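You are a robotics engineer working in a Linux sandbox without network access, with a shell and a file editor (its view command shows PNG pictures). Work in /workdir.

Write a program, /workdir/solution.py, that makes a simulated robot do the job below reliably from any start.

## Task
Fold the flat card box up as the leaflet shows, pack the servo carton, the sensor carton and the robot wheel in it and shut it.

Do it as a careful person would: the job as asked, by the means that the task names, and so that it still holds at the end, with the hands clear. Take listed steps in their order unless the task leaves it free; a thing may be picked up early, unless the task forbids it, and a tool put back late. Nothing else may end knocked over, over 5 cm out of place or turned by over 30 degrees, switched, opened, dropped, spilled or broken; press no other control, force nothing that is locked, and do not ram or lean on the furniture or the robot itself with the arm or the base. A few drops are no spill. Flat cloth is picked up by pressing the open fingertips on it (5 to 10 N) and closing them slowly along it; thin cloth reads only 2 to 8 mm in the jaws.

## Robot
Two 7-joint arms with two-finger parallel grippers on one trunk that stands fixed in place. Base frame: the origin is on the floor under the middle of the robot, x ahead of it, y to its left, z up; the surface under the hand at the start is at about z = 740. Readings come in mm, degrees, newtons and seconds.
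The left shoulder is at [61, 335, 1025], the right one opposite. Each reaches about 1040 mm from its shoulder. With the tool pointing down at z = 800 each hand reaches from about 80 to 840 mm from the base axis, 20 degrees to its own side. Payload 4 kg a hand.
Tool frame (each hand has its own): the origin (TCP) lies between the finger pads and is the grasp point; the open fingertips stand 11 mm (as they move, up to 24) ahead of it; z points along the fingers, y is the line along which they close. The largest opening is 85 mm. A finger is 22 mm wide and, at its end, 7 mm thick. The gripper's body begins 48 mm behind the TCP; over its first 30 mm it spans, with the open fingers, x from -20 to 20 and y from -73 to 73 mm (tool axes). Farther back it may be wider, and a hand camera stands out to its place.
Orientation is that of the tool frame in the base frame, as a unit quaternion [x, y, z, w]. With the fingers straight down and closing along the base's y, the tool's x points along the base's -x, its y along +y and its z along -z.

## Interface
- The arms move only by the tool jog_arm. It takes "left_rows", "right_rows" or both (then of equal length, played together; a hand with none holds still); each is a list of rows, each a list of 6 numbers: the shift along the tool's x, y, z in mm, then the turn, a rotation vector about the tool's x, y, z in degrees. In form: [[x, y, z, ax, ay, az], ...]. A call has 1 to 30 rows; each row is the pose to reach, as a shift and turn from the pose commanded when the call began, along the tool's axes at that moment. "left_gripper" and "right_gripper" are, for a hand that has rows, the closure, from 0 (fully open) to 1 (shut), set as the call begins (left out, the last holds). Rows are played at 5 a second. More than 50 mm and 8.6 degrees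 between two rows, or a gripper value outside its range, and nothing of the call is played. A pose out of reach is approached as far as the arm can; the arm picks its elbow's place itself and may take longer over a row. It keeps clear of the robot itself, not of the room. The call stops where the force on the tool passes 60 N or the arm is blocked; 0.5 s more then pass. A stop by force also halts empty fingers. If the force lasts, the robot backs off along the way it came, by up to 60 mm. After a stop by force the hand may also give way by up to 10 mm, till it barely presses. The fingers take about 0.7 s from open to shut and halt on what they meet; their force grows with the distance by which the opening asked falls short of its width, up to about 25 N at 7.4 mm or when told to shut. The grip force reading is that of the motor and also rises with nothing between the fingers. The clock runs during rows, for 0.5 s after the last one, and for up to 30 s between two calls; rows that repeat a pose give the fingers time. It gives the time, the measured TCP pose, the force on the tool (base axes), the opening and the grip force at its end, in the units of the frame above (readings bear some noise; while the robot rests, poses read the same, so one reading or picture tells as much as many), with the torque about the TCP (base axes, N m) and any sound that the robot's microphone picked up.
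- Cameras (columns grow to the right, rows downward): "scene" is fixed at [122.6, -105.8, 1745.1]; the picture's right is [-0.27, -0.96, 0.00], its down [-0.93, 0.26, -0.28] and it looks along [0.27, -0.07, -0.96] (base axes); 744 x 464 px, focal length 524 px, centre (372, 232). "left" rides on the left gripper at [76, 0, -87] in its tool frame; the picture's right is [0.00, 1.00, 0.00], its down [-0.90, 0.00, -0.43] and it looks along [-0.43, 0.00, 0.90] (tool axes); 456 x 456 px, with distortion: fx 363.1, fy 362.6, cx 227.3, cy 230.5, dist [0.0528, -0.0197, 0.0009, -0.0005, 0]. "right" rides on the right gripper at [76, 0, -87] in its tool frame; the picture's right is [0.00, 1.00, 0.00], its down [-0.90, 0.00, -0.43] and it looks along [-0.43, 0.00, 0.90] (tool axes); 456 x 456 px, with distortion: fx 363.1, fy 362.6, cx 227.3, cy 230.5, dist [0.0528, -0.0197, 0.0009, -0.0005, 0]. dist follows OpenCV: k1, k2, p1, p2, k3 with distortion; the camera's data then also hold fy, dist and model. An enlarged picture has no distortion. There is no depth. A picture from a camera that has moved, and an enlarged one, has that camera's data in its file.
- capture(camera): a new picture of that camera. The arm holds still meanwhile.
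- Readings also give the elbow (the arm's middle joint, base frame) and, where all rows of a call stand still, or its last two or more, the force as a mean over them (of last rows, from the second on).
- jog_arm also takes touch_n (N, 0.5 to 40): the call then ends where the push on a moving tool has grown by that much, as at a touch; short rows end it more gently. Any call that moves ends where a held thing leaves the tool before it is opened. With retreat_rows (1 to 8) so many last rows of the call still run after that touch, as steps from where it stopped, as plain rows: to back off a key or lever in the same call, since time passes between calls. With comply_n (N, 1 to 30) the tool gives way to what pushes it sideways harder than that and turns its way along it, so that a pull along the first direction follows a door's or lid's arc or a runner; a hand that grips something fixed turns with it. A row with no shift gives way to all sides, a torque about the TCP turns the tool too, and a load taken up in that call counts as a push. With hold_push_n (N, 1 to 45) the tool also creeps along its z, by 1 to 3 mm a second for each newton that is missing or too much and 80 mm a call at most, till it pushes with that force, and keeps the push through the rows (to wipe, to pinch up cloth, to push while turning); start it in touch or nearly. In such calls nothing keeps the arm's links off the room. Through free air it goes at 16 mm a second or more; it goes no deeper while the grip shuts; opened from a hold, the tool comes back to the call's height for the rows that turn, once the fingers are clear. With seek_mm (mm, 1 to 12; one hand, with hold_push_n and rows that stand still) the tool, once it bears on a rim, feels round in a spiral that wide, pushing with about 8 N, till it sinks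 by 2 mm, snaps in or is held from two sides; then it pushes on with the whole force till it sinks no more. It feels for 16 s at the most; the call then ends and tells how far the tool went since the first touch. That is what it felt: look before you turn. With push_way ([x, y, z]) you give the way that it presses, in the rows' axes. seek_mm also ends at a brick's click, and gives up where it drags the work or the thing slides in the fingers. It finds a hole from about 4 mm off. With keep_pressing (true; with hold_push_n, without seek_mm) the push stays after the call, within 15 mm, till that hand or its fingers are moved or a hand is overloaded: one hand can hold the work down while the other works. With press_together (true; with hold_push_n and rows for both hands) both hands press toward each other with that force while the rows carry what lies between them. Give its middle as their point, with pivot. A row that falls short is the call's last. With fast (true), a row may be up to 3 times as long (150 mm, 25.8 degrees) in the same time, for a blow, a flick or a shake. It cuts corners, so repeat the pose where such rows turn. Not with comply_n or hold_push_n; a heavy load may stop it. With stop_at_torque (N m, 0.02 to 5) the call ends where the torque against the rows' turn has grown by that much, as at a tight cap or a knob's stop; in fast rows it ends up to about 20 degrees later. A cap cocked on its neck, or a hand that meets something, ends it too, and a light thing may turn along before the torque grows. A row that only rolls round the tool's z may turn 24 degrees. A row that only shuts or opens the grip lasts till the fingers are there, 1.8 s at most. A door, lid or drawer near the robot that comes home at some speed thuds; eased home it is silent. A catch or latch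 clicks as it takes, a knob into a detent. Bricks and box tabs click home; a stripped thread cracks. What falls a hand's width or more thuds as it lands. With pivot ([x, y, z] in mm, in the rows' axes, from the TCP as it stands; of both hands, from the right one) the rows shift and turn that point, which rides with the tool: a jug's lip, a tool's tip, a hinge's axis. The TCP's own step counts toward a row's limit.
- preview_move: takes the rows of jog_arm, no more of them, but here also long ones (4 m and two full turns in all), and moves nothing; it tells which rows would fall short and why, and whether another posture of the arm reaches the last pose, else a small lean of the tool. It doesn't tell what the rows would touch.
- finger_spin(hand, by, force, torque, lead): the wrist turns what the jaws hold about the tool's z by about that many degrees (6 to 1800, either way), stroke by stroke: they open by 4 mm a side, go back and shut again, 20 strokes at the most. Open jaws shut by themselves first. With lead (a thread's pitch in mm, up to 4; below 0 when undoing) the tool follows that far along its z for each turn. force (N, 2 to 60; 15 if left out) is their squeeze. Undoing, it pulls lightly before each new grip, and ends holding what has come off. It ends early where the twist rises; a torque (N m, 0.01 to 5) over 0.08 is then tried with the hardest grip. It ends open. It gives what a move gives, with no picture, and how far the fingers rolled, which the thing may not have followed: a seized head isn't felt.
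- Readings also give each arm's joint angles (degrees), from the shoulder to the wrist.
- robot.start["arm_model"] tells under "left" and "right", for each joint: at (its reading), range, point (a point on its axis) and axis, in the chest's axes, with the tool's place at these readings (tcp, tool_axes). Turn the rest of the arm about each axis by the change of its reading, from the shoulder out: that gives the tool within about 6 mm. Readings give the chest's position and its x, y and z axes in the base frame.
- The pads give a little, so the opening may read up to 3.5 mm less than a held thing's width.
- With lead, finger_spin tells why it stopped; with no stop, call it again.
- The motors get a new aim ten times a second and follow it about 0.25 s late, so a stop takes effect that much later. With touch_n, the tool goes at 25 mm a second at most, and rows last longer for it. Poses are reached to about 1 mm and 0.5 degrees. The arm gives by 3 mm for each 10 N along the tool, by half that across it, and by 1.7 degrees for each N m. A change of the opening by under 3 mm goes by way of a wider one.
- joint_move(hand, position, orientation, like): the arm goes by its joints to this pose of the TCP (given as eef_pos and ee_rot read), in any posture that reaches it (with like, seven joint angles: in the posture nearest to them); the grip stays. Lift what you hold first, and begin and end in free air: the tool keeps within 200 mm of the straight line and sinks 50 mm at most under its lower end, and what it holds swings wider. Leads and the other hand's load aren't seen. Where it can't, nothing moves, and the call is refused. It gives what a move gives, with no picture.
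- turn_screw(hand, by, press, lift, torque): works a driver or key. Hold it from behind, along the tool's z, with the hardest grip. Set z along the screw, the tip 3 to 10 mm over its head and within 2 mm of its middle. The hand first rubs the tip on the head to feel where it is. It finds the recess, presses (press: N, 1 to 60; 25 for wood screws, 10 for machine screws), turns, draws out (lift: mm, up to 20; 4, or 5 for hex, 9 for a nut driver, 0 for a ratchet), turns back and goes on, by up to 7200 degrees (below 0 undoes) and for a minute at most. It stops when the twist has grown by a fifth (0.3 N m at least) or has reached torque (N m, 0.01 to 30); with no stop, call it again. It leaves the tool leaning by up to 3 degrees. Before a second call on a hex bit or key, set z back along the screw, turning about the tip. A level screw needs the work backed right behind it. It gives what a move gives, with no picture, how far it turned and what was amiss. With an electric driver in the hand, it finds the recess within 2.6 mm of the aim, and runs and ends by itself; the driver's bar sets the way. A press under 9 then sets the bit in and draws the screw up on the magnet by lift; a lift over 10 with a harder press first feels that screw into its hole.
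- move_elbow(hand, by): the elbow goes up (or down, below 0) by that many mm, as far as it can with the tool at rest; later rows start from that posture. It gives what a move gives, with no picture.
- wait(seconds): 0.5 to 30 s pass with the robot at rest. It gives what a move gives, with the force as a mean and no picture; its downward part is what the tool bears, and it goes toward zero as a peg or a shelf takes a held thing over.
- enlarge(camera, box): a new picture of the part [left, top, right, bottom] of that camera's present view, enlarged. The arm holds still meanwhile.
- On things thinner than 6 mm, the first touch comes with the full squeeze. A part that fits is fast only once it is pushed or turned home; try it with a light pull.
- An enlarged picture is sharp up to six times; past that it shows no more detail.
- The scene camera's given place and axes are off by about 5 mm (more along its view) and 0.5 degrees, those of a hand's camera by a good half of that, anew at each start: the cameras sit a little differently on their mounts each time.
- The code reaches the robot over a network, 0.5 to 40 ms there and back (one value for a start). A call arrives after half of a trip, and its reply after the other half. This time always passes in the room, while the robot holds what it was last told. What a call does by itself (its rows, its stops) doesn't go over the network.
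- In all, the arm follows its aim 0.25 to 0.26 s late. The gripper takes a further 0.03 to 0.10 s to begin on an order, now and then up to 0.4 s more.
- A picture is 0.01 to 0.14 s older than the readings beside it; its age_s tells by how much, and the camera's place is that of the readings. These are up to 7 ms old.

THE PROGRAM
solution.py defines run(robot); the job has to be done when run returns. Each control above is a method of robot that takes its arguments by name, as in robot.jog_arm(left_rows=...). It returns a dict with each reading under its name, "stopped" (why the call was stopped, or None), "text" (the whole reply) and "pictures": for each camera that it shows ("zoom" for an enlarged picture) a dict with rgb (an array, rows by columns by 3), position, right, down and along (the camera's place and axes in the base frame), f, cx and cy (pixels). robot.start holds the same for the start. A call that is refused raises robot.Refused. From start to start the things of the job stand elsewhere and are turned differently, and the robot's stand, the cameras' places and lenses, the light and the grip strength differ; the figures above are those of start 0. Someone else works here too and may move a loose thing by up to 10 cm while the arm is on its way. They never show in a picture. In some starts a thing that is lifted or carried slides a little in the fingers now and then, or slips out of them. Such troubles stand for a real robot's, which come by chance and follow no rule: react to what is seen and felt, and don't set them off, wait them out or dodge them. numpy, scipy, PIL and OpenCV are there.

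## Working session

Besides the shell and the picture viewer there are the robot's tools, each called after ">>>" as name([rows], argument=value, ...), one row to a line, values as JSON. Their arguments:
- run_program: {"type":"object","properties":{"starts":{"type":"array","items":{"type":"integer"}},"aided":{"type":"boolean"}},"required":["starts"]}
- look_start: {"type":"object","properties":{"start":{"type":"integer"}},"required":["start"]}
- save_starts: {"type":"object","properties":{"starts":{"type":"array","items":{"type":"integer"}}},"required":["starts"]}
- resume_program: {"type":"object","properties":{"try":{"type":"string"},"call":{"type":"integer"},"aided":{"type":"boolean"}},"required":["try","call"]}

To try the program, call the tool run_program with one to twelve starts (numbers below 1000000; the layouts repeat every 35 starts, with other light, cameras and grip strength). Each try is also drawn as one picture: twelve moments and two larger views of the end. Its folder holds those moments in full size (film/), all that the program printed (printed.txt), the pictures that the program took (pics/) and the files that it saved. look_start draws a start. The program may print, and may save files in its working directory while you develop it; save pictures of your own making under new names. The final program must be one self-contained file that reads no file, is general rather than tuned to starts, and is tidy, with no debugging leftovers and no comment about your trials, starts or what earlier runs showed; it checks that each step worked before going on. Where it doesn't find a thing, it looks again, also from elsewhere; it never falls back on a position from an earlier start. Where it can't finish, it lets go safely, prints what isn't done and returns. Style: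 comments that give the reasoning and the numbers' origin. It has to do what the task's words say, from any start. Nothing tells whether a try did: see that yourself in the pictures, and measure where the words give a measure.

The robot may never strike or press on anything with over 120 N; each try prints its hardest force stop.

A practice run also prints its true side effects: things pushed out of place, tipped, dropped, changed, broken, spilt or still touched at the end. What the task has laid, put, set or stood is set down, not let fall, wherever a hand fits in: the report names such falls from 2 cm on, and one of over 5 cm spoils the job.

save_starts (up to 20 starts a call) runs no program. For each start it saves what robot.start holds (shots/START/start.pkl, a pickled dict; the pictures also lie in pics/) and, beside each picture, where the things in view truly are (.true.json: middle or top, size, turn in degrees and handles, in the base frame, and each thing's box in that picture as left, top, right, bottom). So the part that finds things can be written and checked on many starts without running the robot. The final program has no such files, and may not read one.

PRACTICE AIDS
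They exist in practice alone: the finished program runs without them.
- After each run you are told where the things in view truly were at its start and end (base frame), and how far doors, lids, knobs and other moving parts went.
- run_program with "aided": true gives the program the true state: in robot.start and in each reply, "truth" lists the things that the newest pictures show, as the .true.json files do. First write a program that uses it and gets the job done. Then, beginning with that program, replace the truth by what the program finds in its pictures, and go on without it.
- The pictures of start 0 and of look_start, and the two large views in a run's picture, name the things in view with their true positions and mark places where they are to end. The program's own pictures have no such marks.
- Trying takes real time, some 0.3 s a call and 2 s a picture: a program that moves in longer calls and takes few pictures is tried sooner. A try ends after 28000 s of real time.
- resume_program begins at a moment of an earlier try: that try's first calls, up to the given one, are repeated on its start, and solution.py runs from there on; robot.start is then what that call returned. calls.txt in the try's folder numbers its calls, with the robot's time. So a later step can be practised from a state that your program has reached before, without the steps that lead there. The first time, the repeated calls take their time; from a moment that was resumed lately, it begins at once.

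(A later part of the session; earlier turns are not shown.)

```bash
cd /workdir; sed -n 420,900p solution.py
```

```text
            continue
        extent = (hull @ ways).max(axis=0) + 0.5

        def misses(pose):
            return (view.project(part_corners(name, pose)) @ ways).max(axis=0) - extent

        fit = min((least_squares(misses, (*middle, yaw + quarter), loss="soft_l1") for quarter in (0, 90)),
                  key=lambda result: result.cost)
        pixel = np.linalg.norm(view.place - (*middle, TABLE_Z)) / view.lens[0, 0]
        spots.append((fit.x, float(np.sqrt(np.mean(fit.fun ** 2)) * pixel)))
    return spots


# ---------------------------------------------------------------- the arms

TIP = 24.0         # the shut fingertips stand this far ahead of the TCP
TIP_HALF = 11.0    # and are twice this long along the tool's x
OPENING = 85.0
WRIST = 310.0      # the wrist's middle lies this far behind the TCP
REACH = (272, 712)  # span of the wrist from the shoulder: elbow limit and full stretch, less a margin
ABOVE = 80.0       # fingertip height that clears upright walls
HOVER = 140.0      # TCP height for the last look at a part; the picture then spans 10 cm round it

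# How the arm gives under load, fitted to commanded and measured poses: rad per N mm at each joint,
# mm per N along the tool's axes, and rad per N mm at the tool (the task's 1.7 degrees per N m).
JOINT_GIVE = 1e-6 * vec(0.95, 1.05, 1.0, 0.8, 1.05, 1.6, 0.0)
TOOL_GIVE = vec(0.19, 0.19, 0.29)
TOOL_TWIST = 28.5e-6

# Where a point of the tool is to be, the tool's axes, that point (tool frame), and the force that
# is expected on it there.
Spot = namedtuple("Spot", "place axes point load", defaults=(np.zeros(3), np.zeros(3)))


def fingertips_ahead(width):
    """How far the fingertips stand ahead of the TCP; each finger swings on a link of 57 mm."""
    return TIP + 57.15 * (np.sqrt(1 - (width / 114.3 - 0.103) ** 2) - 0.9947)


def pointing_down(camera, lean=(0, 0)):
    """Tool axes with the camera on this side, and the top leaning by (x, y) degrees."""
    x = vec(*camera, 0)
    axes = np.column_stack([x, np.cross((0, 0, -1), x), (0, 0, -1)])
    return turn((-lean[1], lean[0], 0), np.hypot(*lean)) @ axes if np.any(lean) else axes


def rotation_between(axes, other):
    """Rotation vector from one set of axes to another, in the axes of the first."""
    return Rotation.from_matrix(axes.T @ other).as_rotvec()


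class Hand:
    """One arm: its kinematics, its latest readings, and the pose it was last told to take."""

    def __init__(self, name, start):
        model, chest = start["arm_model"][name], np.array(start["chest position"])
        self.name = name
        self.model_angles, self.limits = np.array(model["at"]), np.array(model["range"])
        self.pivots, self.hinges = np.array(model["point"]) + chest, np.array(model["axis"], float)
        self.model_place = np.array(model["tcp"]) + chest
        self.model_axes = Rotation.from_matrix(np.array(model["tool_axes"]).T).as_matrix()
        self.shoulder = self.pivots[1]
        self.read(start)
        self.aim = self.pose

    def read(self, reply):
        name = self.name
        self.pose = np.array(reply[f"{name}_eef_pos"]), Rotation.from_quat(reply[f"{name}_ee_rot"]).as_matrix()
        self.force = np.array(reply.get(f"{name}_mean force", reply[f"{name}_ft_force"]))
        self.width = reply[f"{name}_gripper_width"]
        self.angles = np.array(reply[f"{name}_joint angles"])

    @property
    def camera_yaw(self):
        return np.degrees(np.arctan2(self.aim[1][1, 0], self.aim[1][0, 0]))

    def forward(self, angles):
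        """The tool's place and axes at these joint angles, and the Jacobian there."""
        rotation, shift, pivots, hinges = np.eye(3), np.zeros(3), [], []
        for pivot, hinge, angle in zip(self.pivots, self.hinges, angles - self.model_angles):
            pivots.append(rotation @ pivot + shift)
            hinges.append(rotation @ hinge)
            rotation = rotation @ turn(hinge, angle)
            shift = pivots[-1] - rotation @ pivot
        place = rotation @ self.model_place + shift
        return place, rotation @ self.model_axes, np.hstack([np.cross(hinges, place - pivots), hinges]).T

    def solve(self, angles, place, axes):
        """Joint angles for a pose, found from these with the third joint left as it is; or None."""
        scale = vec(1, 1, 1, 300, 300, 300)  # a radian counts as much as 300 mm
        for _ in range(40):
            at, at_axes, jacobian = self.forward(angles)
            error = scale * np.r_[place - at, at_axes @ rotation_between(at_axes, axes)]
            if np.linalg.norm(error) < 0.3:
                return angles
            jacobian = scale[:, None] * jacobian * (np.arange(7) != 2)
            step = np.degrees(jacobian.T @ np.linalg.solve(jacobian @ jacobian.T + 100 * np.eye(6), error))
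            angles = angles + step * min(1, 15 / abs(step).max())
        return None

    def posture(self, place, axes):
        """Joint angles with the elbow up and a little outward, which leaves room for the other arm."""
        side = 1 if self.name == "left" else -1
        wrist = place - WRIST * axes[:, 2] - self.shoulder
        swing = np.degrees(np.arctan2(-side * wrist[1], wrist[0]))
        roll = wrap(-np.degrees(np.arctan2(side * axes[1, 0], axes[0, 0])) - swing)
        best = (-np.inf, None)
        for elbow in (-20, -35, -5, -50, 10):
            angles = self.solve(vec(swing + 0.6 * elbow, 40, elbow, 85, -0.6 * elbow, 55, roll), place, axes)
            if angles is not None:
                angles[6] = wrap(angles[6])
                margin = np.minimum(angles - self.limits[:, 0], self.limits[:, 1] - angles)
                if margin[3] > 0 and np.delete(margin, 3).min() > 15:  # the elbow's bend is not free
                    return angles
                if margin.min() > best[0]:
                    best = (margin.min(), angles)
        return best[1]

    def upright(self, place, camera_yaw):
        """Tool axes pointing down, leaning just enough to keep the wrist within its reach."""
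        outward = place[:2] - self.shoulder[:2]
        span, rise = np.linalg.norm(outward), place[2] + WRIST - self.shoulder[2]
        shift = np.clip(span, *np.sqrt(np.maximum(np.square(REACH) - rise ** 2, 0))) - span
        return pointing_down(heading(camera_yaw), outward / span * np.degrees(shift / WRIST))

    def command_for(self, spot):
        """The pose to command so that the tool, giving under the spot's load, comes to the spot."""
        place = spot.place - spot.axes @ spot.point
        if not spot.load.any():
            return place, spot.axes
        angles = self.solve(self.angles, place, spot.axes)
        jacobian = self.forward(self.angles if angles is None else angles)[2]
        wrench = np.r_[spot.load, np.cross(spot.axes @ spot.point, spot.load)]
        give = jacobian @ (JOINT_GIVE * (jacobian.T @ wrench))
        give += np.r_[spot.axes @ (TOOL_GIVE * (spot.load @ spot.axes)), TOOL_TWIST * wrench[3:]]
        return place - give[:3], Rotation.from_rotvec(-give[3:]).as_matrix() @ spot.axes


class Arms:
    """Moves both hands through spots of the base frame, and takes pictures."""

    def __init__(self, robot):
        self.robot = robot
        self.hands = {name: Hand(name, robot.start) for name in ("left", "right")}
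        self.mounts = {camera: np.zeros(6) for camera in self.hands}
        self.clicks = 0  # heard so far; only the inner wall's tabs click

    def __getitem__(self, name):
        return self.hands[name]

    def call(self, control, **arguments):
        try:
            reply = getattr(self.robot, control)(**arguments)
        except self.robot.Refused as refusal:
            raise Snag(f"{control} was refused: {refusal}") from None
        if "left_eef_pos" in reply:
            for hand in self.hands.values():
                hand.read(reply)
        self.clicks += str(reply.get("heard", "")).count("click")
        return reply

    def view(self, camera):
        return View(self.call("capture", camera=camera)["pictures"][camera], camera, self.mounts[camera])

    def swing(self, name, spot):
        """Go by the joints. Long turns by rows let the posture drift into a joint's limit."""
        hand = self.hands[name]
        place, axes = hand.command_for(spot)
        angles = hand.posture(place, axes)
        if angles is None:
            raise Snag(f"the {name} hand cannot reach {place.round()}")
        reply = self.call("joint_move", hand=name, position=place.tolist(),
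                          orientation=Rotation.from_matrix(axes).as_quat().tolist(), like=angles.tolist())
        hand.aim = hand.pose if reply["stopped"] else (place, axes)
        if reply["stopped"]:
            raise Snag(reply["stopped"])

    def move(self, speed=200.0, dwell=0.0, width=None, touch=None, carrying=False, slack=4.0, **ways):
        """Lead each named hand through its list of spots, in step, at up to speed mm/s.

        width is the opening for those hands, slack how far they may fall short where an arm is at
        its limit or would meet the other. Gives True if the move ended early at a touch.
        """
        paths = {name: [self.hands[name].aim] for name in ways}
        for leg in range(max(map(len, ways.values()))):
            ends = {name: self.hands[name].command_for(way[min(leg, len(way) - 1)]) for name, way in ways.items()}
            legs = {name: (*paths[name][-1], place - paths[name][-1][0], rotation_between(paths[name][-1][1], axes))
                    for name, (place, axes) in ends.items()}
            # Rows come five a second and may turn 8.6 degrees; 6 leaves room to go on after a stop.
            count = max(max(np.linalg.norm(shift) * 5 / speed, np.degrees(np.linalg.norm(spin)) / 6, 1)
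                        for _, _, shift, spin in legs.values())
            for share in np.linspace(0, 1, int(np.ceil(count)) + 1)[1:]:
                for name, (place, axes, shift, spin) in legs.items():
                    paths[name].append((place + shift * share, axes @ Rotation.from_rotvec(spin * share).as_matrix()))
        paths = {name: path[1:] + path[-1:] * round(dwell * 5) for name, path in paths.items()}
        options = {} if touch is None else {"touch_n": touch}
        if width is not None:
            options.update({f"{name}_gripper": 1 - width / OPENING for name in ways})
        return self.play(paths, options, carrying, slack)

    def play(self, paths, options, carrying, slack):
        stops = 0
        while any(paths.values()):
            rows = {}
            for name, path in paths.items():
                place, axes = self.hands[name].aim
                rows[f"{name}_rows"] = [np.r_[(p - place) @ axes, np.degrees(rotation_between(axes, a))].tolist()
                                        for p, a in path[:30]]
            reply = self.call("jog_arm", **rows, **options)
            stop, played = reply["stopped"], 30
            short = {}
            for name, path in paths.items():
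                hand, aim = self.hands[name], path[:30][-1]
                short[name] = np.linalg.norm(aim[0] - hand.pose[0]) * (f"{name} hand out of reach" in reply["text"])
                hand.aim = hand.pose if stop or short[name] > 4 else aim
            if not stop and max(short.values()) > slack:
                raise Snag(f"the {max(short, key=short.get)} hand fell short")
            if stop and "as much as was asked" in stop:
                return True
            if stop:
                # Card that slides between open fingers is reported like a dropped thing: go on.
                stops += 1
                if carrying or "left the tool" not in stop or stops > 3:
                    raise Snag(stop)
                row = re.search(r"row (\d+)", stop)
                played = int(row.group(1)) - 1 if row else 0
            paths = {name: path[played:] for name, path in paths.items()}
        return False

    def stay(self, name, width, dwell=0.2):
        self.move(width=width, dwell=dwell, **{name: [Spot(*self.hands[name].aim)]})

    def lift(self, height):
        """Raise the hands straight up until their TCPs are at least this far over the table."""
        aims = {name: hand.aim for name, hand in self.hands.items()}
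        ways = {name: [Spot(vec(*place[:2], TABLE_Z + height), axes)]
                for name, (place, axes) in aims.items() if place[2] < TABLE_Z + height - 2}
        if ways:
            self.move(speed=150, slack=20, **ways)

    def hover(self, **spots):
        """Take both hands, open, to spots well over the table: up, across in step, then round."""
        goals = {name: self.hands[name].command_for(spot) for name, spot in spots.items()}
        away = [name for name, (place, axes) in goals.items() if np.linalg.norm(place - self.hands[name].aim[0]) > 15
                or np.linalg.norm(rotation_between(axes, self.hands[name].aim[1])) > 0.1]
        self.lift(HOVER + 30)
        ways = {}
        for name, (place, _) in goals.items():
            hand = self.hands[name]
            ways[name] = [Spot(place, hand.upright(place, hand.camera_yaw)) if name in away else Spot(*hand.aim)]
        self.move(width=OPENING, slack=np.inf, **ways)
        for name in away:
            self.swing(name, spots[name])


# ---------------------------------------------------------------- where to work and to set things down

BLANK_MIDDLE = (0.0, 60.0)
BLANK_RIM = np.concatenate([samples[::2, 0, :2] for samples in EDGE_SAMPLES.values()] + FLAT_BLANK)
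PANEL_MIDDLES = {name: (outline.min(axis=0) + outline.max(axis=0)) / 2 for name, outline in zip(PANELS, FLAT_BLANK)
                 if np.ptp(outline, axis=0).min() > 2 * TIP_HALF}

# Places of the box frame that the folding needs. Wrists: (x, y, height) at each hand's extremes.
WRISTS = {"left": [(165, 0, 334), (-150, -100, 356), (0, -420, 255), (150, 215, 334), (-60, 0, 334),
                   (55, 205, 534), (0, 110, 500)],
          "right": [(-165, 0, 334), (-116, 0, 534), (150, 100, 356), (-150, 215, 334), (0, 350, 334),
                    (0, 295, 277)]}
PRESSED = [(75, 65), (-75, 65), (75, -65), (-75, -65), (0, -120), (55, 215), (-55, 215)]
LIFTED_EDGES = [(144.7, 0), (-144.7, 0), (0, -FRONT_EDGE), (131.7, 215), (-131.7, 215), (0, 332.5)]
# The far hand's camera reaches 258 mm out, but 100 mm up, where the leaflet has leaned 45 mm back.
HAND_ROOM = [(-215, -45), (-215, 45), (-202, 170), (-202, 260), (-180, -110), (-180, 110), (0, 380)]
FINGER_ROOM = [rectangle(-172, 172, -16, 16), rectangle(-160, 160, 199, 231), rectangle(-16, 16, -222, 360)]

# Outline of the gripper's body and camera in the tool's (x, y), from the task's figures.
HAND_OUTLINE = [(20, 73), (-20, 73), (-20, -73), (20, -73), (-48, 0), (70, 48), (70, -48), (100, 25), (100, -25)]
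FINGER_THICKNESS = 13.0
GRASP_SLACK = 14.0  # the jaws open this much wider than a part: five times the error of sight
GRASP_YAWS = (-170, 110)  # the left hand can turn its camera through these without unwinding its wrist


def part_outline(name, pose=(0, 0, 0)):
    length, width, _ = PARTS[name]
    if name == WHEEL:
        return placed(heading(np.arange(0, 360, 20)).T * length / 2, pose)
    return placed(edge_samples(rectangle(-length / 2, length / 2, -width / 2, width / 2), 8.0)[:, 0, :2], pose)


def jaws_outline(span, pose=(0, 0, 0)):
    """What the open fingers cover when they take a thing that is span wide between them."""
    half = (span + GRASP_SLACK) / 2 + FINGER_THICKNESS
    return placed(rectangle(-TIP_HALF, TIP_HALF, -half, half), pose)


class Table:
    """Maps of the table: how far each cell lies inside its edges, and how far from foreign things."""

    def __init__(self, views, box, parts, shoulders):
        self.box, self.shoulders = box, shoulders
        own = box.outlines() + [np.insert(part_outline(name, pose), 2, TABLE_Z + z, axis=1)
                                for name, pose in parts.items() for z in np.linspace(0, PARTS[name][2], 4)]
        green, bare = np.zeros((2, *MAP_SHAPE), bool)
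        for view in views:
            green |= view.from_above(view.table) > 0.9
            # Shrinking each view's free part keeps thin leads on the map though the views differ a little.
            free = view.table | morphed(view.silhouette(own), cv2.MORPH_DILATE, 13)
            bare |= view.from_above(morphed(free, cv2.MORPH_ERODE, 5)) > 0.9
        _, labels, stats, _ = cv2.connectedComponentsWithStats(morphed(green, cv2.MORPH_OPEN, 3))
        cells = MAP_POINTS[(labels > 0) & (stats[labels, cv2.CC_STAT_AREA] > 300)]
        if not len(cells):
            raise Snag("the table is not in sight")
        top = on_map([cv2.convexHull(cells.astype(np.float32))[:, 0]])  # the hull spans what covers it
        self.inside = distance_to(~top) - distance_to(top)
        foreign = morphed((self.inside > 20) & ~bare, cv2.MORPH_OPEN, 3)
        # A wall with a ledge stands behind the table, so its back 80 mm are out of bounds too.
        back = (self.inside < 80) & (np.gradient(cv2.blur(self.inside, (5, 5)), CELL, axis=1) < -0.6)
        blocked = (foreign > 0) | back
        self.room = distance_to(blocked | (np.linalg.norm(MAP_POINTS, axis=2) < 60))  # with the robot's own column
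        # Up to this x the left hand can turn any way: its outline reaches 103 mm from its axis.
        self.aisle = MAP_POINTS[blocked & (MAP_POINTS[..., 1] > -250)][:, 0].min(initial=900) - 110

    def work_flaws(self, poses):
        """By how many mm in all the box at these poses misses what the folding needs."""
        flaws = excess(20 - read_map(self.inside, placed(PRESSED, poses)))
        flaws += excess(5 - read_map(self.room, placed(HAND_ROOM, poses))) * 3
        flaws += excess(20 - read_map(self.room, placed(BLANK_RIM[::12], poses)))
        # A finger lifts an edge from the table's level, so the table's own edge must not be just there.
        inside = read_map(self.inside, placed(LIFTED_EDGES, poses))
        flaws += excess(np.minimum(14 - inside, inside + 18))
        for name, wrists in WRISTS.items():
            wrists, shoulder = np.array(wrists, float), self.shoulders[name]
            span = np.hypot(np.linalg.norm(placed(wrists[:, :2], poses) - shoulder[:2], axis=-1),
                            TABLE_Z + wrists[:, 2] - shoulder[2])
            flaws += excess(REACH[0] - span) + excess(span - REACH[1])
        return flaws

    def work_places(self):
        """Poses for the box, best first: square to the robot, its floor midway between the shoulders."""
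        grid = np.meshgrid(np.arange(320, 580, 6.0), np.arange(-60, 90, 6.0), np.arange(140, 221, 4.0))
        poses = np.stack(grid, axis=-1).reshape(-1, 3)
        # The flaws at nearby poses count too, as the blank is slid only to within a few mm.
        flaws = sum(self.work_flaws(poses + (dx, dy, 0)) for dx, dy in ((6, 0), (-6, 0), (0, 6), (0, -6))) / 4
        cost = flaws + 0.3 * abs(poses[:, 2] - 180) + 0.05 * abs(poses[:, 1] - 10) + 0.02 * abs(poses[:, 0] - 400)
        chosen = []
        for pose in poses[np.argsort(cost)[:600]]:
            if all(np.linalg.norm(pose[:2] - other[:2]) > 15 for other in chosen):
                chosen.append(pose)
        return chosen

    def slide_tips(self, poses, places):
        """At which of these places the left and the right fingertip best press to slide the blank, and their flaws."""
        paths = placed(places, poses)
        flaws = excess(np.stack([25 - read_map(self.inside, paths).min(axis=0),
                                 100 - read_map(self.room, paths).min(axis=0)], axis=1))
        left, right = (flaws + np.maximum(np.linalg.norm(paths - shoulder[:2], axis=2).max(axis=0) - 690, 0)
                       for shoulder in self.shoulders.values())
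        # The hands stay side by side. The table's friction acts at a pressed panel's corners, so
        # fingertips that are close together lack the leverage to turn the blank.
        abreast = (paths[:, :, None, 1] - paths[:, None, :, 1]).min(axis=0)
        apart = np.linalg.norm(places[:, None] - places, axis=2)
        flaws = left[:, None] + right + np.maximum(170 - abreast, 0) + 0.05 * np.maximum(380 - apart, 0)
        pair = np.unravel_index(np.argmin(flaws - 0.001 * abreast), flaws.shape)
        return places[list(pair)], flaws[pair]

    def slide_step(self, pose, goal):
        """The next stretch of a slide: the poses on it, and the two fingertips' places on the blank."""
        def middle(of):
            return placed([BLANK_MIDDLE], of)[0]

        shift, spin = middle(goal) - middle(pose), wrap(goal[2] - pose[2])
        most = min(1, 40 / max(abs(spin), 1), 250 / max(np.linalg.norm(shift), 1))
        least_room = min(20, read_map(self.room, placed(BLANK_RIM, [pose, goal])).min())
        raised = self.box.raised()
        places = np.array([place for name, place in PANEL_MIDDLES.items() if name not in raised or name == "floor"])
        options = []
        for share in most * vec(1, 0.6, 0.3, 0):
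            for detour in range(0 if share else 40, 200, 10):  # toward the robot, away from the leaflet
                along = np.linspace(0, 1, 12)[:, None]
                yaws = pose[2] + spin * share * along
                middles = middle(pose) + (shift * share - (detour, 0)) * along
                poses = np.hstack([placed([np.negative(BLANK_MIDDLE)], np.hstack([middles, yaws]))[:, 0], yaws])
                tips, flaw = self.slide_tips(poses, places)
                flaw += excess(least_room - read_map(self.room, placed(BLANK_RIM, poses)).min(axis=1))
                options.append((10 * flaw + detour + 200 * (1 - share / most), poses, tips))
        return min(options, key=lambda option: option[0])[1:]

    def swept(self, pose, goal):
        """Distance to all that the blank passes over on its way, and that the fingers need there."""
        outlines = [placed(outline, goal) for outline in FLAT_BLANK + FINGER_ROOM]
        for _ in range(12):
            poses, _ = self.slide_step(pose, goal)
            outlines += [placed(outline, pose) for pose in poses for outline in FLAT_BLANK]
            pose = poses[-1]
            if gap(pose, goal) < 2:
                break
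        return distance_to(morphed(on_map(outlines), cv2.MORPH_CLOSE, 5) > 0)

    def grasp_flaws(self, name, span, poses, parts):
        """By how many mm the hand, at a part (x, y, yaw of the camera), comes too near other things."""
        walls = distance_to(on_map(self.box.raised().values()))
        others = distance_to(on_map([part_outline(other, pose) for other, pose in parts.items() if other != name]))
        jaws = jaws_outline(span)
        fingers = np.concatenate([jaws, jaws * (1, 0.75)])
        flaws = excess(12 - read_map(np.minimum(walls, others), placed(fingers, poses)))
        # With a wall between its fingers the hand would carry the box off.
        between = np.concatenate([jaws * (1, share) for share in np.linspace(0, 1, 12)])
        flaws = np.where(read_map(walls, placed(between, poses)).min(axis=-1) < CELL, np.inf, flaws)
        for share in (0, 0.33, 0.67):  # at the part, and on its way out to the aisle
            on_way = np.array(poses, float)
            on_way[..., 0] -= share * np.maximum(on_way[..., 0] - self.aisle, 0)
            flaws += excess(12 - read_map(self.room, placed(HAND_OUTLINE, on_way)))
        return flaws

    def best_grasp(self, name, parts):
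        """The flaws of the best way to take a part, the camera's yaw, and the span of the jaws.

        A carton is taken by its ends only if its sides are hemmed in.
        """
        (x, y, yaw), (length, width, _) = parts[name], PARTS[name]
        ways = [(width, np.arange(-150.0, 91, 15), 0)] if name == WHEEL else [
            (width, wrap(yaw + vec(0, 180)), 0), (length, wrap(yaw + vec(90, 270)), 20)]
        options = []
        for span, yaws, penalty in ways:
            poses = np.array([(x, y, yaw) for yaw in yaws if GRASP_YAWS[0] <= yaw <= GRASP_YAWS[1]])
            flaws = self.grasp_flaws(name, span, poses, parts) + penalty
            best = np.argmin(flaws + 0.01 * abs(abs(poses[:, 2]) - 90))  # it is packed at a yaw of +-90
            options.append((flaws[best], poses[best, 2], span))
        return min(options)

    def parking(self, name, span, parts, swept, yaw=0.0):
        """The hand's pose for setting a part down clear of the blank and of the others, and its flaws."""
        shoulder, width = self.shoulders["left"], PARTS[name][1]
        cells = MAP_POINTS[::2, ::2][((self.inside > 28) & (swept > 28) & (self.room > 28))[::2, ::2]]
        cells = cells[np.linalg.norm(cells - shoulder[:2], axis=1) < REACH[1] + 30]
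        if not len(cells):
            return None, np.inf
        poses = np.concatenate([np.insert(cells, 2, angle, axis=1) for angle in range(-150, 91, 30)])
        flaws, lying = self.grasp_flaws(name, span, poses, parts), poses
        if span != width:  # the next time it has to be taken by its sides
            lying = poses + (0, 0, 90)
            flaws += np.minimum(*[self.grasp_flaws(name, width, poses + (0, 0, spin), parts) for spin in (90, -90)])
        taken = distance_to(on_map([outline for other, pose in parts.items() if other != name
                                    for outline in (part_outline(other, pose), jaws_outline(PARTS[other][1], pose))]))
        rim = placed(part_outline(name), lying)
        for distances, margin in ((self.inside, 12), (swept, 20), (self.room, 12), (taken, 16)):
            flaws += np.maximum(margin - read_map(distances, rim).min(axis=1), 0) * 2
        # Filling the room from its far left leaves most for the next part. The table's very edge,
        # the arm's full stretch and a long turn from the grasp's yaw are second best.
        reach = np.linalg.norm(poses[:, :2] - shoulder[:2], axis=1)
        best = np.argmin(flaws - 0.01 * (poses[:, 0] + poses[:, 1]) + 0.05 * np.maximum(reach - 670, 0)
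                         + 0.04 * np.maximum(65 - read_map(self.inside, poses), 0) + 0.003 * abs(poses[:, 2] - yaw))
        return poses[best], flaws[best]

    def next_in_the_way(self, parts, swept, margin=12):
        """Of the parts that the blank or the fingers would meet, the one that is easiest to take."""
        names = [name for name, pose in parts.items() if read_map(swept, part_outline(name, pose)).min() < margin]
        return min(names, key=lambda name: self.best_grasp(name, parts)[0], default=None)

    def choose_work_place(self, pose, parts):
        """The best of the work places that leave room for the parts."""
        options = []
        for goal in self.work_places()[:8]:
            swept, after, flaws = self.swept(pose, goal), dict(parts), self.work_flaws(goal)
            for _ in parts:
                name = self.next_in_the_way(after, swept)
                if name and flaws < np.inf:
                    after[name], flaw = self.parking(name, PARTS[name][1], after, swept)
                    flaws += flaw
                    if after[name] is None:
                        break
            options.append((flaws + 2 * len(options), goal))
            if flaws < 4:
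                break
        return min(options, key=lambda option: option[0])[1]


# ---------------------------------------------------------------- keeping track of things

LOOK_HEIGHT = 254.0      # TCP over the table: clear of the open box, and half the blank fills a picture
LOOKOUT_HEIGHT = 410.0   # from here two pictures cover the table's width
# (hand, x, y, yaw of its camera). Each camera looks from two sides, which shows its mount's error.
LOOKOUTS = [("right", 330, -300, 180), ("left", 330, 150, 180), ("right", 450, -350, -90), ("left", 450, 130, 90)]
```

```bash
cd /workdir; sed -n 900,1330p solution.py
```

```text
LOOKOUTS = [("right", 330, -300, 180), ("left", 330, 150, 180), ("right", 450, -350, -90), ("left", 450, 130, 90)]
MORE_LOOKOUTS = [("left", 480, 150, 0), ("left", 420, 100, -90), ("left", 400, 0, 180)]
GOOD_FIT = 0.6     # least share of the box's border that a fit must explain
PART_MISFIT = 4.5  # a part's blob fits within 3.5 mm, other things of its colour are off by 6 or more


class Scene:
    """What is known of the table, the box and the parts, and the looks that keep it up to date."""

    def __init__(self, arms):
        self.arms = arms
        self.box = self.table = None
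        self.parts = {}
        self.in_sight = set()  # the parts that the latest look has shown

    def look_from(self, name, x, y, yaw):
        self.arms.swing(name, Spot(vec(x, y, TABLE_Z + LOOKOUT_HEIGHT), pointing_down(heading(yaw))))
        self.arms.stay(name, width=OPENING)
        return self.arms.view(name)

    def survey(self):
        """Find the blank and the parts, and map the table."""
        views = [self.look_from(*lookout) for lookout in LOOKOUTS]
        for lookout in [None] + MORE_LOOKOUTS:
            if lookout:
                views.append(self.look_from(*lookout))
            self.box = Box(search_box(views, FLAT_BLANK, range(-180, 180, 3)))
            if fit_box(self.box, views, calibrate=True) > GOOD_FIT and self.note_parts(views) == set(PARTS):
                shoulders = {name: hand.shoulder for name, hand in self.arms.hands.items()}
                self.table = Table(views, self.box, self.parts, shoulders)
                return
        raise Snag("the blank or a part is not in sight")

    def note_parts(self, views):
        """Take up the poses of the parts that these views show, and give their names."""
        self.in_sight = set()
        for name in PARTS:
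            spots = [spot for view in views for spot in spot_part(view, name)]
            pose, misfit = min(spots, key=lambda spot: spot[1], default=(None, np.inf))
            if misfit < PART_MISFIT:
                self.parts[name] = pose
                self.in_sight.add(name)
        return self.in_sight

    def search_part(self, name):
        for lookout in LOOKOUTS[1::2] + MORE_LOOKOUTS:
            if name in self.note_parts([self.look_from(*lookout)]):
                return
        raise Snag(f"the {name} is not in sight")

    def look(self, *goals):
        """Measure the box's place, and the creases named in goals, from where the hands are.

        Each goal is a set of angles that has just been worked toward; how far it has come is
        judged first, since a fit only finds what is near its start.
        """
        box, views = self.box, [self.arms.view(name) for name in self.arms.hands]
        known = dict(box.state)

        def measure():
            for _ in range(3):  # the angles are judged anew if the box turns out to have moved
                before = box.pose
                for goal in goals:
                    stages = {share: {name: known[name] + share * (angle - known[name]) for name, angle in goal.items()}
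                              for share in np.linspace(1, 0, 11)}
                    # Card against a card-coloured ground shows no difference, so the goal is favoured,
                    # by about half of the pixels that the smallest panel covers.
                    share = max(stages, key=lambda share: agreement(box, views, stages[share]) + 600 * share)
                    box.state.update(stages[share])
                quality = fit_box(box, views, list(dict.fromkeys(name for goal in goals for name in goal)))
                if gap(box.pose, before) < 4:
                    break
            return quality > GOOD_FIT

        def search():
            box.state.update(known, x=0, y=0, yaw=0)
            pose = search_box(views, [outline[:, :2] for outline in box.outlines()],
                              known["yaw"] + np.arange(-60, 61, 3))
            box.state.update(zip(("x", "y", "yaw"), pose))
            return measure()

        if not (measure() or search()):
            views += [self.look_from(*lookout) for lookout in LOOKOUTS]
            if not search():
                box.state.update(known)
                raise Snag("the box is not in sight")
        self.note_parts(views)
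        return views


# ---------------------------------------------------------------- carrying the parts

GRIP_HEIGHT = 29.0  # TCP over what a part lies on: the fingertips stay 7 mm above that
SAG = 20.0  # a part can slide down this far before it leaves the fingers
# Places on the box's floor. The wings come down at x = +-80 and the flap at y = -68, and there has
# to be room for a finger on both sides of each part.
SLOTS = {"servo carton": (-34, -30), "sensor carton": (38, -28), WHEEL: (0, 38)}


class Carrier:
    """The left hand's work with the parts. A grasp is a pose (x, y, yaw of the hand's camera)."""

    def __init__(self, scene):
        self.scene, self.arms, self.hand = scene, scene.arms, scene.arms["left"]
        self.span = OPENING     # of the part that is being handled, between the jaws
        self.unsettled = set()  # parts that have been taken up and not yet set down properly

    def at(self, grasp, height):
        place = vec(grasp[0], grasp[1], TABLE_Z + height)
        return Spot(place, self.hand.upright(place, grasp[2]))

    def here(self):
        return vec(*self.hand.aim[0][:2], self.hand.camera_yaw)

    def in_aisle(self, grasp):
        """The hand comes to things beside the leaflet straight from the front, and leaves so too."""
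        return vec(min(grasp[0], self.scene.table.aisle), *grasp[1:])

    def withdraw(self):
        self.arms.lift(HOVER)
        self.arms.move(left=[self.at(self.in_aisle(self.here()), LOOK_HEIGHT)])

    def sees(self, name):
        self.arms.stay("left", width=OPENING)
        return name in self.scene.note_parts([self.arms.view("left")])

    def holds(self):
        return abs(self.hand.width - self.span) < 5  # the pads give by up to 3.5 mm

    def planned_grasp(self, name):
        flaws, yaw, self.span = self.scene.table.best_grasp(name, self.scene.parts)
        if flaws == np.inf:
            raise Snag(f"the {name} lies too near a wall of the box")
        return vec(*self.scene.parts[name][:2], yaw)

    def approach(self, name):
        """Come over a part and see it there, since it may have been moved; gives the grasp."""
        for _ in range(3):
            planned = self.planned_grasp(name)
            self.withdraw()
            if self.arms["right"].aim[0][1] > planned[1] - 180:  # the other hand would be in the way
                self.scene.look_from(*LOOKOUTS[2])
            self.arms.swing("left", self.at(self.in_aisle(planned), LOOK_HEIGHT))
            self.arms.move(width=OPENING, left=[self.at(planned, HOVER)])
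            if not self.sees(name):
                self.withdraw()
                self.scene.search_part(name)
                continue
            x, y, yaw = self.scene.parts[name]
            twist = 0 if name == WHEEL else wrap(4 * (yaw - planned[2])) / 4
            if np.hypot(x - planned[0], y - planned[1]) < 10 and abs(twist) < 15:
                return vec(x, y, planned[2] + twist)
        raise Snag(f"the {name} is not where it was seen")

    def take(self, name, grasp):
        self.arms.move(width=self.span + GRASP_SLACK, left=[self.at(grasp, GRIP_HEIGHT + WALL_TOP)])
        self.arms.move(touch=4, left=[self.at(grasp, GRIP_HEIGHT)])
        if self.hand.pose[0][2] > TABLE_Z + GRIP_HEIGHT + 8:  # the pads would have less than 5 mm of it
            raise Snag(f"the fingers met something beside the {name}")
        self.arms.stay("left", width=0, dwell=0.8)
        if not self.holds():
            raise Snag(f"the fingers missed the {name}")
        self.unsettled.add(name)

    def carry(self, name, start, goal):
        corners = [start, self.in_aisle(start), self.in_aisle(goal), goal]
        route = np.concatenate([np.linspace(a, b, int(np.ceil(np.linalg.norm((b - a) * (1, 1, 5)) / 30)) + 1)[1:]
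                                for a, b in zip(corners, corners[1:])])
        route = np.vstack([start, route])
        # The part goes just over whatever is within 90 mm of it, so that a slip is only a short fall.
        others = [part_corners(other, pose) for other, pose in self.scene.parts.items() if other != name]
        tops = np.concatenate([self.scene.box.edges()[:, 0], *others])
        near = np.linalg.norm(route[:, None, :2] - tops[:, :2], axis=2) < 90
        heights = GRIP_HEIGHT + SAG + np.where(near, tops[:, 2] - TABLE_Z, CARD).max(axis=1)
        self.arms.move(speed=160, carrying=True, left=list(map(self.at, route, heights)))
        if not self.holds():
            raise Snag(f"the {name} has slipped out")

    def set_down(self, name, grasp):
        self.arms.move(touch=3, carrying=True, left=[self.at(grasp, GRIP_HEIGHT - 6)])
        if self.hand.pose[0][2] > TABLE_Z + GRIP_HEIGHT + 18:
            raise Snag(f"the {name} has met something on its way down")
        self.unsettled.remove(name)

    def bring(self, name, choose_goal):
        """Take a part and set it down at choose_goal(grasp); if that fails, put it back."""
        try:
            grasp = self.approach(name)
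            goal = choose_goal(grasp)
            self.take(name, grasp)
            try:
                self.carry(name, grasp, goal)
                self.set_down(name, goal)
            except Snag:
                if self.holds():
                    self.carry(name, vec(*self.here()[:2], goal[2] + wrap(self.here()[2] - goal[2])), grasp)
                    self.set_down(name, grasp)
                raise
        finally:
            self.arms.stay("left", width=min(max(self.hand.width, self.span) + 10, OPENING), dwell=0.4)
            self.arms.lift(HOVER)
            seen = self.sees(name)
            self.withdraw()
        if not seen or np.linalg.norm(self.scene.parts[name][:2] - goal[:2]) > 12:
            raise Snag(f"the {name} does not lie where it should")

    def parking(self, name, swept, grasp):
        goal, flaws = self.scene.table.parking(name, self.span, self.scene.parts, swept, grasp[2])
        if flaws == np.inf:
            raise Snag(f"there is no room for the {name}")
        return goal

    def park(self, name, swept):
        self.bring(name, partial(self.parking, name, swept))

    def slot(self, name):
        return placed([SLOTS[name]], self.scene.box.pose)[0]

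    def unpacked(self):
        """The parts that have not been set in their slots, the nearest first: it may be in another's."""
        distances = {name: np.linalg.norm(pose[:2] - self.slot(name)) for name, pose in self.scene.parts.items()}
        return sorted((name for name in PARTS if distances[name] > 12 or name in self.unsettled), key=distances.get)

    def pack(self, name):
        """The fingers close across the box, so a carton's long side lies from front to back."""
        def choose_goal(grasp):
            if self.span != PARTS[name][1]:  # held by its ends, it first goes where its sides are free
                return self.parking(name, distance_to(on_map(self.scene.box.outlines())), grasp)
            yaws = wrap(self.scene.box.pose[2] + vec(90, -90))
            yaw = min(yaws, key=lambda yaw: abs(yaw - grasp[2]) + 360 * (yaw > GRASP_YAWS[1]))
            return vec(*self.slot(name), yaw)

        self.bring(name, choose_goal)


# ---------------------------------------------------------------- folding

NEAR, FAR, FRONT, BACK = vec(1, 0), vec(-1, 0), vec(0, -1), vec(0, 1)
HOME = {"left": (0, -100), "right": (0, 230)}  # each camera sees its half of the box from here
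ON_CARD = 2.2       # what a fingertip pressed on the card reads
TABLE_FRICTION = 0.35  # of the card, measured by dragging it
HOLD_FORCE = 35.0   # with that friction it bears the push of a prying finger
# A crease yields to 4.3 N at the panel's edge; a finger's friction of 0.57 needs 8 N for that.
PRY_FORCE = 12.0
SLIDE_FORCE = 18.0
JAM_FORCE = 30.0    # no crease takes more than 21 N


class Folder:
    """Both hands' work on the box. Places are in the box frame."""

    def __init__(self, scene):
        self.scene, self.arms = scene, scene.arms
        self.seen = True  # whether the box has been looked at since it was last touched

    @property
    def box(self):
        return self.scene.box

    # ---- ways to move

    def tip(self, x, y, z, camera, lean=0.0, edge=0, load=(0, 0, 0), aside=(0, 0)):
        """The shut fingertip at a place, the camera on one side, the hand leaning to that side.

        edge +1 steers the tip's edge on the camera's side and -1 the other one, not its middle.
        aside is a further lean, by (x, y) degrees.
        """
        axes = self.box.axes
        return Spot(self.box.origin + axes @ (x, y, z), axes @ pointing_down(camera, camera * lean + aside),
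                    vec(edge * TIP_HALF, 0, TIP), axes @ load)

    def lead(self, name, *spots, most=JAM_FORCE, **options):
        """Lead one hand through spots; at the end it may feel at most this much beyond their load."""
        self.arms.move(**options, **{name: spots})
        if np.linalg.norm(self.arms[name].force) - np.linalg.norm(spots[-1].load) > most:
            raise Snag(f"the card has jammed against the {name} hand")

    def stand_by(self, left=FRONT, right=BACK):
        self.arms.hover(left=self.tip(*HOME["left"], LOOK_HEIGHT - TIP, left),
                        right=self.tip(*HOME["right"], LOOK_HEIGHT - TIP, right))

    @contextmanager
    def pinned(self, name, x, y, camera, lean=0.0, z=ON_CARD, force=HOLD_FORCE, aside=(0, 0)):
        """Hold the card down with one hand. It loads and unloads in place, so as not to drag it."""
        def at(height, load=0.0):
            along_finger = np.tan(np.radians(camera * lean + aside)) * (height - z)
            return self.tip(*((x, y) + along_finger), height, camera, lean, int(lean > 0), (0, 0, load), aside)

        self.lead(name, at(z + 12))
        try:
            self.lead(name, at(z), at(z, force), speed=35, dwell=0.4)
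            if self.arms[name].force[2] < 0.6 * force:
                raise Snag(f"the {name} hand does not bear on the card")
            yield
        finally:
            self.lead(name, at(z), at(z + 8), speed=50, most=np.inf)
            self.lead(name, at(max(ABOVE, z + 12)))

    def stroke(self, hinge, way):
        """Spots for a finger that works a panel from outside: (mm out from the crease, height)."""
        def at(out, z, lean=0.0, push=0.0):
            return self.tip(*(hinge + way * out), z, way, lean, edge=-1, load=(*(way * push), 0))
        return at

    def pry(self, name, hinge, way, length):
        """Raise a flat panel's edge by friction, so far that it stays off the table.

        Gives the crease's place as the finger has felt it.
        """
        at, low = self.stroke(hinge, way), -2.0  # poses are good to 1 mm, so this is on the table
        self.lead(name, at(length + 5, ABOVE), at(length + 5, 8))
        self.lead(name, at(length + 5, low), speed=25)
        for _ in range(3):
            spot = at(length, low, push=PRY_FORCE)
            self.lead(name, spot, speed=25, dwell=0.4)
            hand, outward = self.arms[name], self.box.axes @ (*way, 0)
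            hinge = hinge + way * ((hand.pose[0] + hand.pose[1] @ spot.point - spot.place) @ outward)
            at = self.stroke(hinge, way)
            if hand.force @ outward > 0.75 * PRY_FORCE:
                break
        else:
            raise Snag("the finger does not find the card's edge")
        # As yet only the tip's corner bears on the edge, and it would slip over a steep panel. After
        # a small lift the creases' friction keeps the edge 1 to 3 mm up, against the finger's face.
        self.lead(name, at(length, 6, push=PRY_FORCE), at(length + 4, 6), speed=20)
        self.lead(name, at(length + 4, low), speed=25)
        self.lead(name, at(length, low, push=PRY_FORCE), speed=25)
        self.lead(name, *[at(*length * heading(angle), push=PRY_FORCE) for angle in (4, 10, 20, 30)],
                  at(*length * heading(40), push=PRY_FORCE - 3), speed=length / 5 + 5, dwell=0.4)
        self.lead(name, at(*length * heading(25)), at(length + 6, length / 5), speed=40)
        return hinge

    def bend(self, name, panel, hinge, way, length, over, dwell):
        """Fold a panel of the flat card up and on to the angle over, and let it spring back."""
        if self.box.state[panel] < 8:
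            hinge = self.pry(name, hinge, way, length)
        else:
            self.lead(name, self.stroke(hinge, way)(length + 6, ABOVE))
        at = self.stroke(hinge, way)
        # The tip goes under the raised edge and pushes the panel upright with its face. Leaning
        # out by 10 degrees keeps the finger's thicker link off the card.
        self.lead(name, at(length + 6, 3), speed=60)
        path = [at(length - 6, 3),
                *[at(*(length * heading(angle) - (6, 10)), lean) for angle, lean in ((25, 2), (35, 5), (45, 10))],
                at(0, 24, 10)]
        for angle in np.linspace(100, over, 7):  # then it presses on the panel 8 mm inside its edge
            c, s = heading(angle)
            path.append(at((length - 8) * c + 1.5 * s - 2, min(1.5 + (length - 8) * s - 1.5 * c, 24 + (angle - 90) / 3),
                           min(10, (180 - angle) / 3)))
        self.lead(name, *path, speed=28, dwell=dwell)  # a crease sets more while it is held
        self.lead(name, at(-15, 32, 10), at(30, 32, 10), at(30, ABOVE), speed=75)

    def inspect(self, *goals):
        """Look at the box from right over it; a second time if it has moved, to miss nothing."""
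        angles = {name: self.box.state[name] for goal in goals for name in goal}
        for _ in range(2):
            before = self.box.pose
            self.box.state.update(angles)
            self.stand_by()
            self.scene.look(*goals)
            if gap(self.box.pose, before) < 12:
                break
        self.seen = True

    def work(self, action, slack, *goals):
        """Do a step of the leaflet and check it. The first crease of each goal is the one judged."""
        def pending():
            return [name for name, angle in (next(iter(goal.items())) for goal in goals)
                    if abs(self.box.state[name] - angle) > slack]

        if not self.seen:
            self.inspect(*goals)
        if pending():
            self.seen = False
            try:
                action(pending())
            finally:
                self.inspect(*goals)
        if pending():
            raise Snag(", ".join(f"the {name} is at {self.box.state[name]:.0f} degrees" for name in pending()))

    # ---- bringing the blank to its place

    def slide(self, poses, tips):
        """Drag the blank with two fingertips; they grip it better than the table does."""
        def spots(pose, z, press=0.0, before=None):
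            """Both fingertips at a pose of the blank; friction holds them back toward the pose before."""
            places = np.insert(placed(tips, pose), 2, TABLE_Z + z, axis=1)
            back = placed(tips, pose if before is None else before) - places[:, :2]
            drag = TABLE_FRICTION * back / np.maximum(np.linalg.norm(back, axis=1, keepdims=True), 0.5)
            return {name: Spot(place, self.arms[name].upright(place + (0, 0, TIP), yaw),
                               point=vec(0, 0, TIP), load=press * vec(*pull, 1))
                    for name, yaw, place, pull in zip(("left", "right"), (90, -90), places, drag)}

        def through(*stops, **options):
            self.arms.move(**options, **{name: [stop[name] for stop in stops] for name in stops[0]})

        self.arms.hover(**spots(poses[0], LOOK_HEIGHT - TIP))
        self.scene.look()
        if np.linalg.norm(placed(tips, self.box.pose) - placed(tips, poses[0]), axis=1).max() > 12:
            return  # it has been moved; the way has to be planned anew
        through(spots(poses[0], 14), width=0)
        through(spots(poses[0], ON_CARD), spots(poses[0], ON_CARD, SLIDE_FORCE), speed=35, dwell=0.2)
        try:
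            self.box.state.update(zip(("x", "y", "yaw"), poses[-1]))
            through(*[spots(pose, ON_CARD, SLIDE_FORCE, before) for before, pose in zip(poses, poses[1:])],
                    speed=35, dwell=0.4)  # much faster and they skid
            through(spots(poses[-1], ON_CARD), spots(poses[-1], 10), speed=25)
        finally:
            self.arms.hover(**spots(poses[-1], LOOK_HEIGHT - TIP))
            self.scene.look()

    def calibrate(self):
        """See the flat blank from two sides with each camera, which fixes it and the mounts to 1 mm."""
        self.stand_by()
        views = self.scene.look()
        self.stand_by(NEAR, FAR)
        if fit_box(self.box, views + [self.arms.view(name) for name in HOME], calibrate=True) < GOOD_FIT:
            raise Snag("the pictures of the blank do not agree")

    # ---- the leaflet's steps

    def fold_pair(self, pending, kind, crease, y, length, over):
        """Fold the sides or the wings. The other hand holds in line with the push, or the card spins."""
        self.stand_by(NEAR, FAR)
        for side, way, folder, holder, end in (("near", NEAR, "left", "right", BACK),
                                               ("far", FAR, "right", "left", FRONT)):
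            if f"{side} {kind}" in pending:
                # The holder leans toward its own shoulder, which keeps the forearms apart; its
                # tip then stands on a corner, 2 mm lower than its middle.
                hold, aside = way[0] * (30 - crease), 15 * end
```

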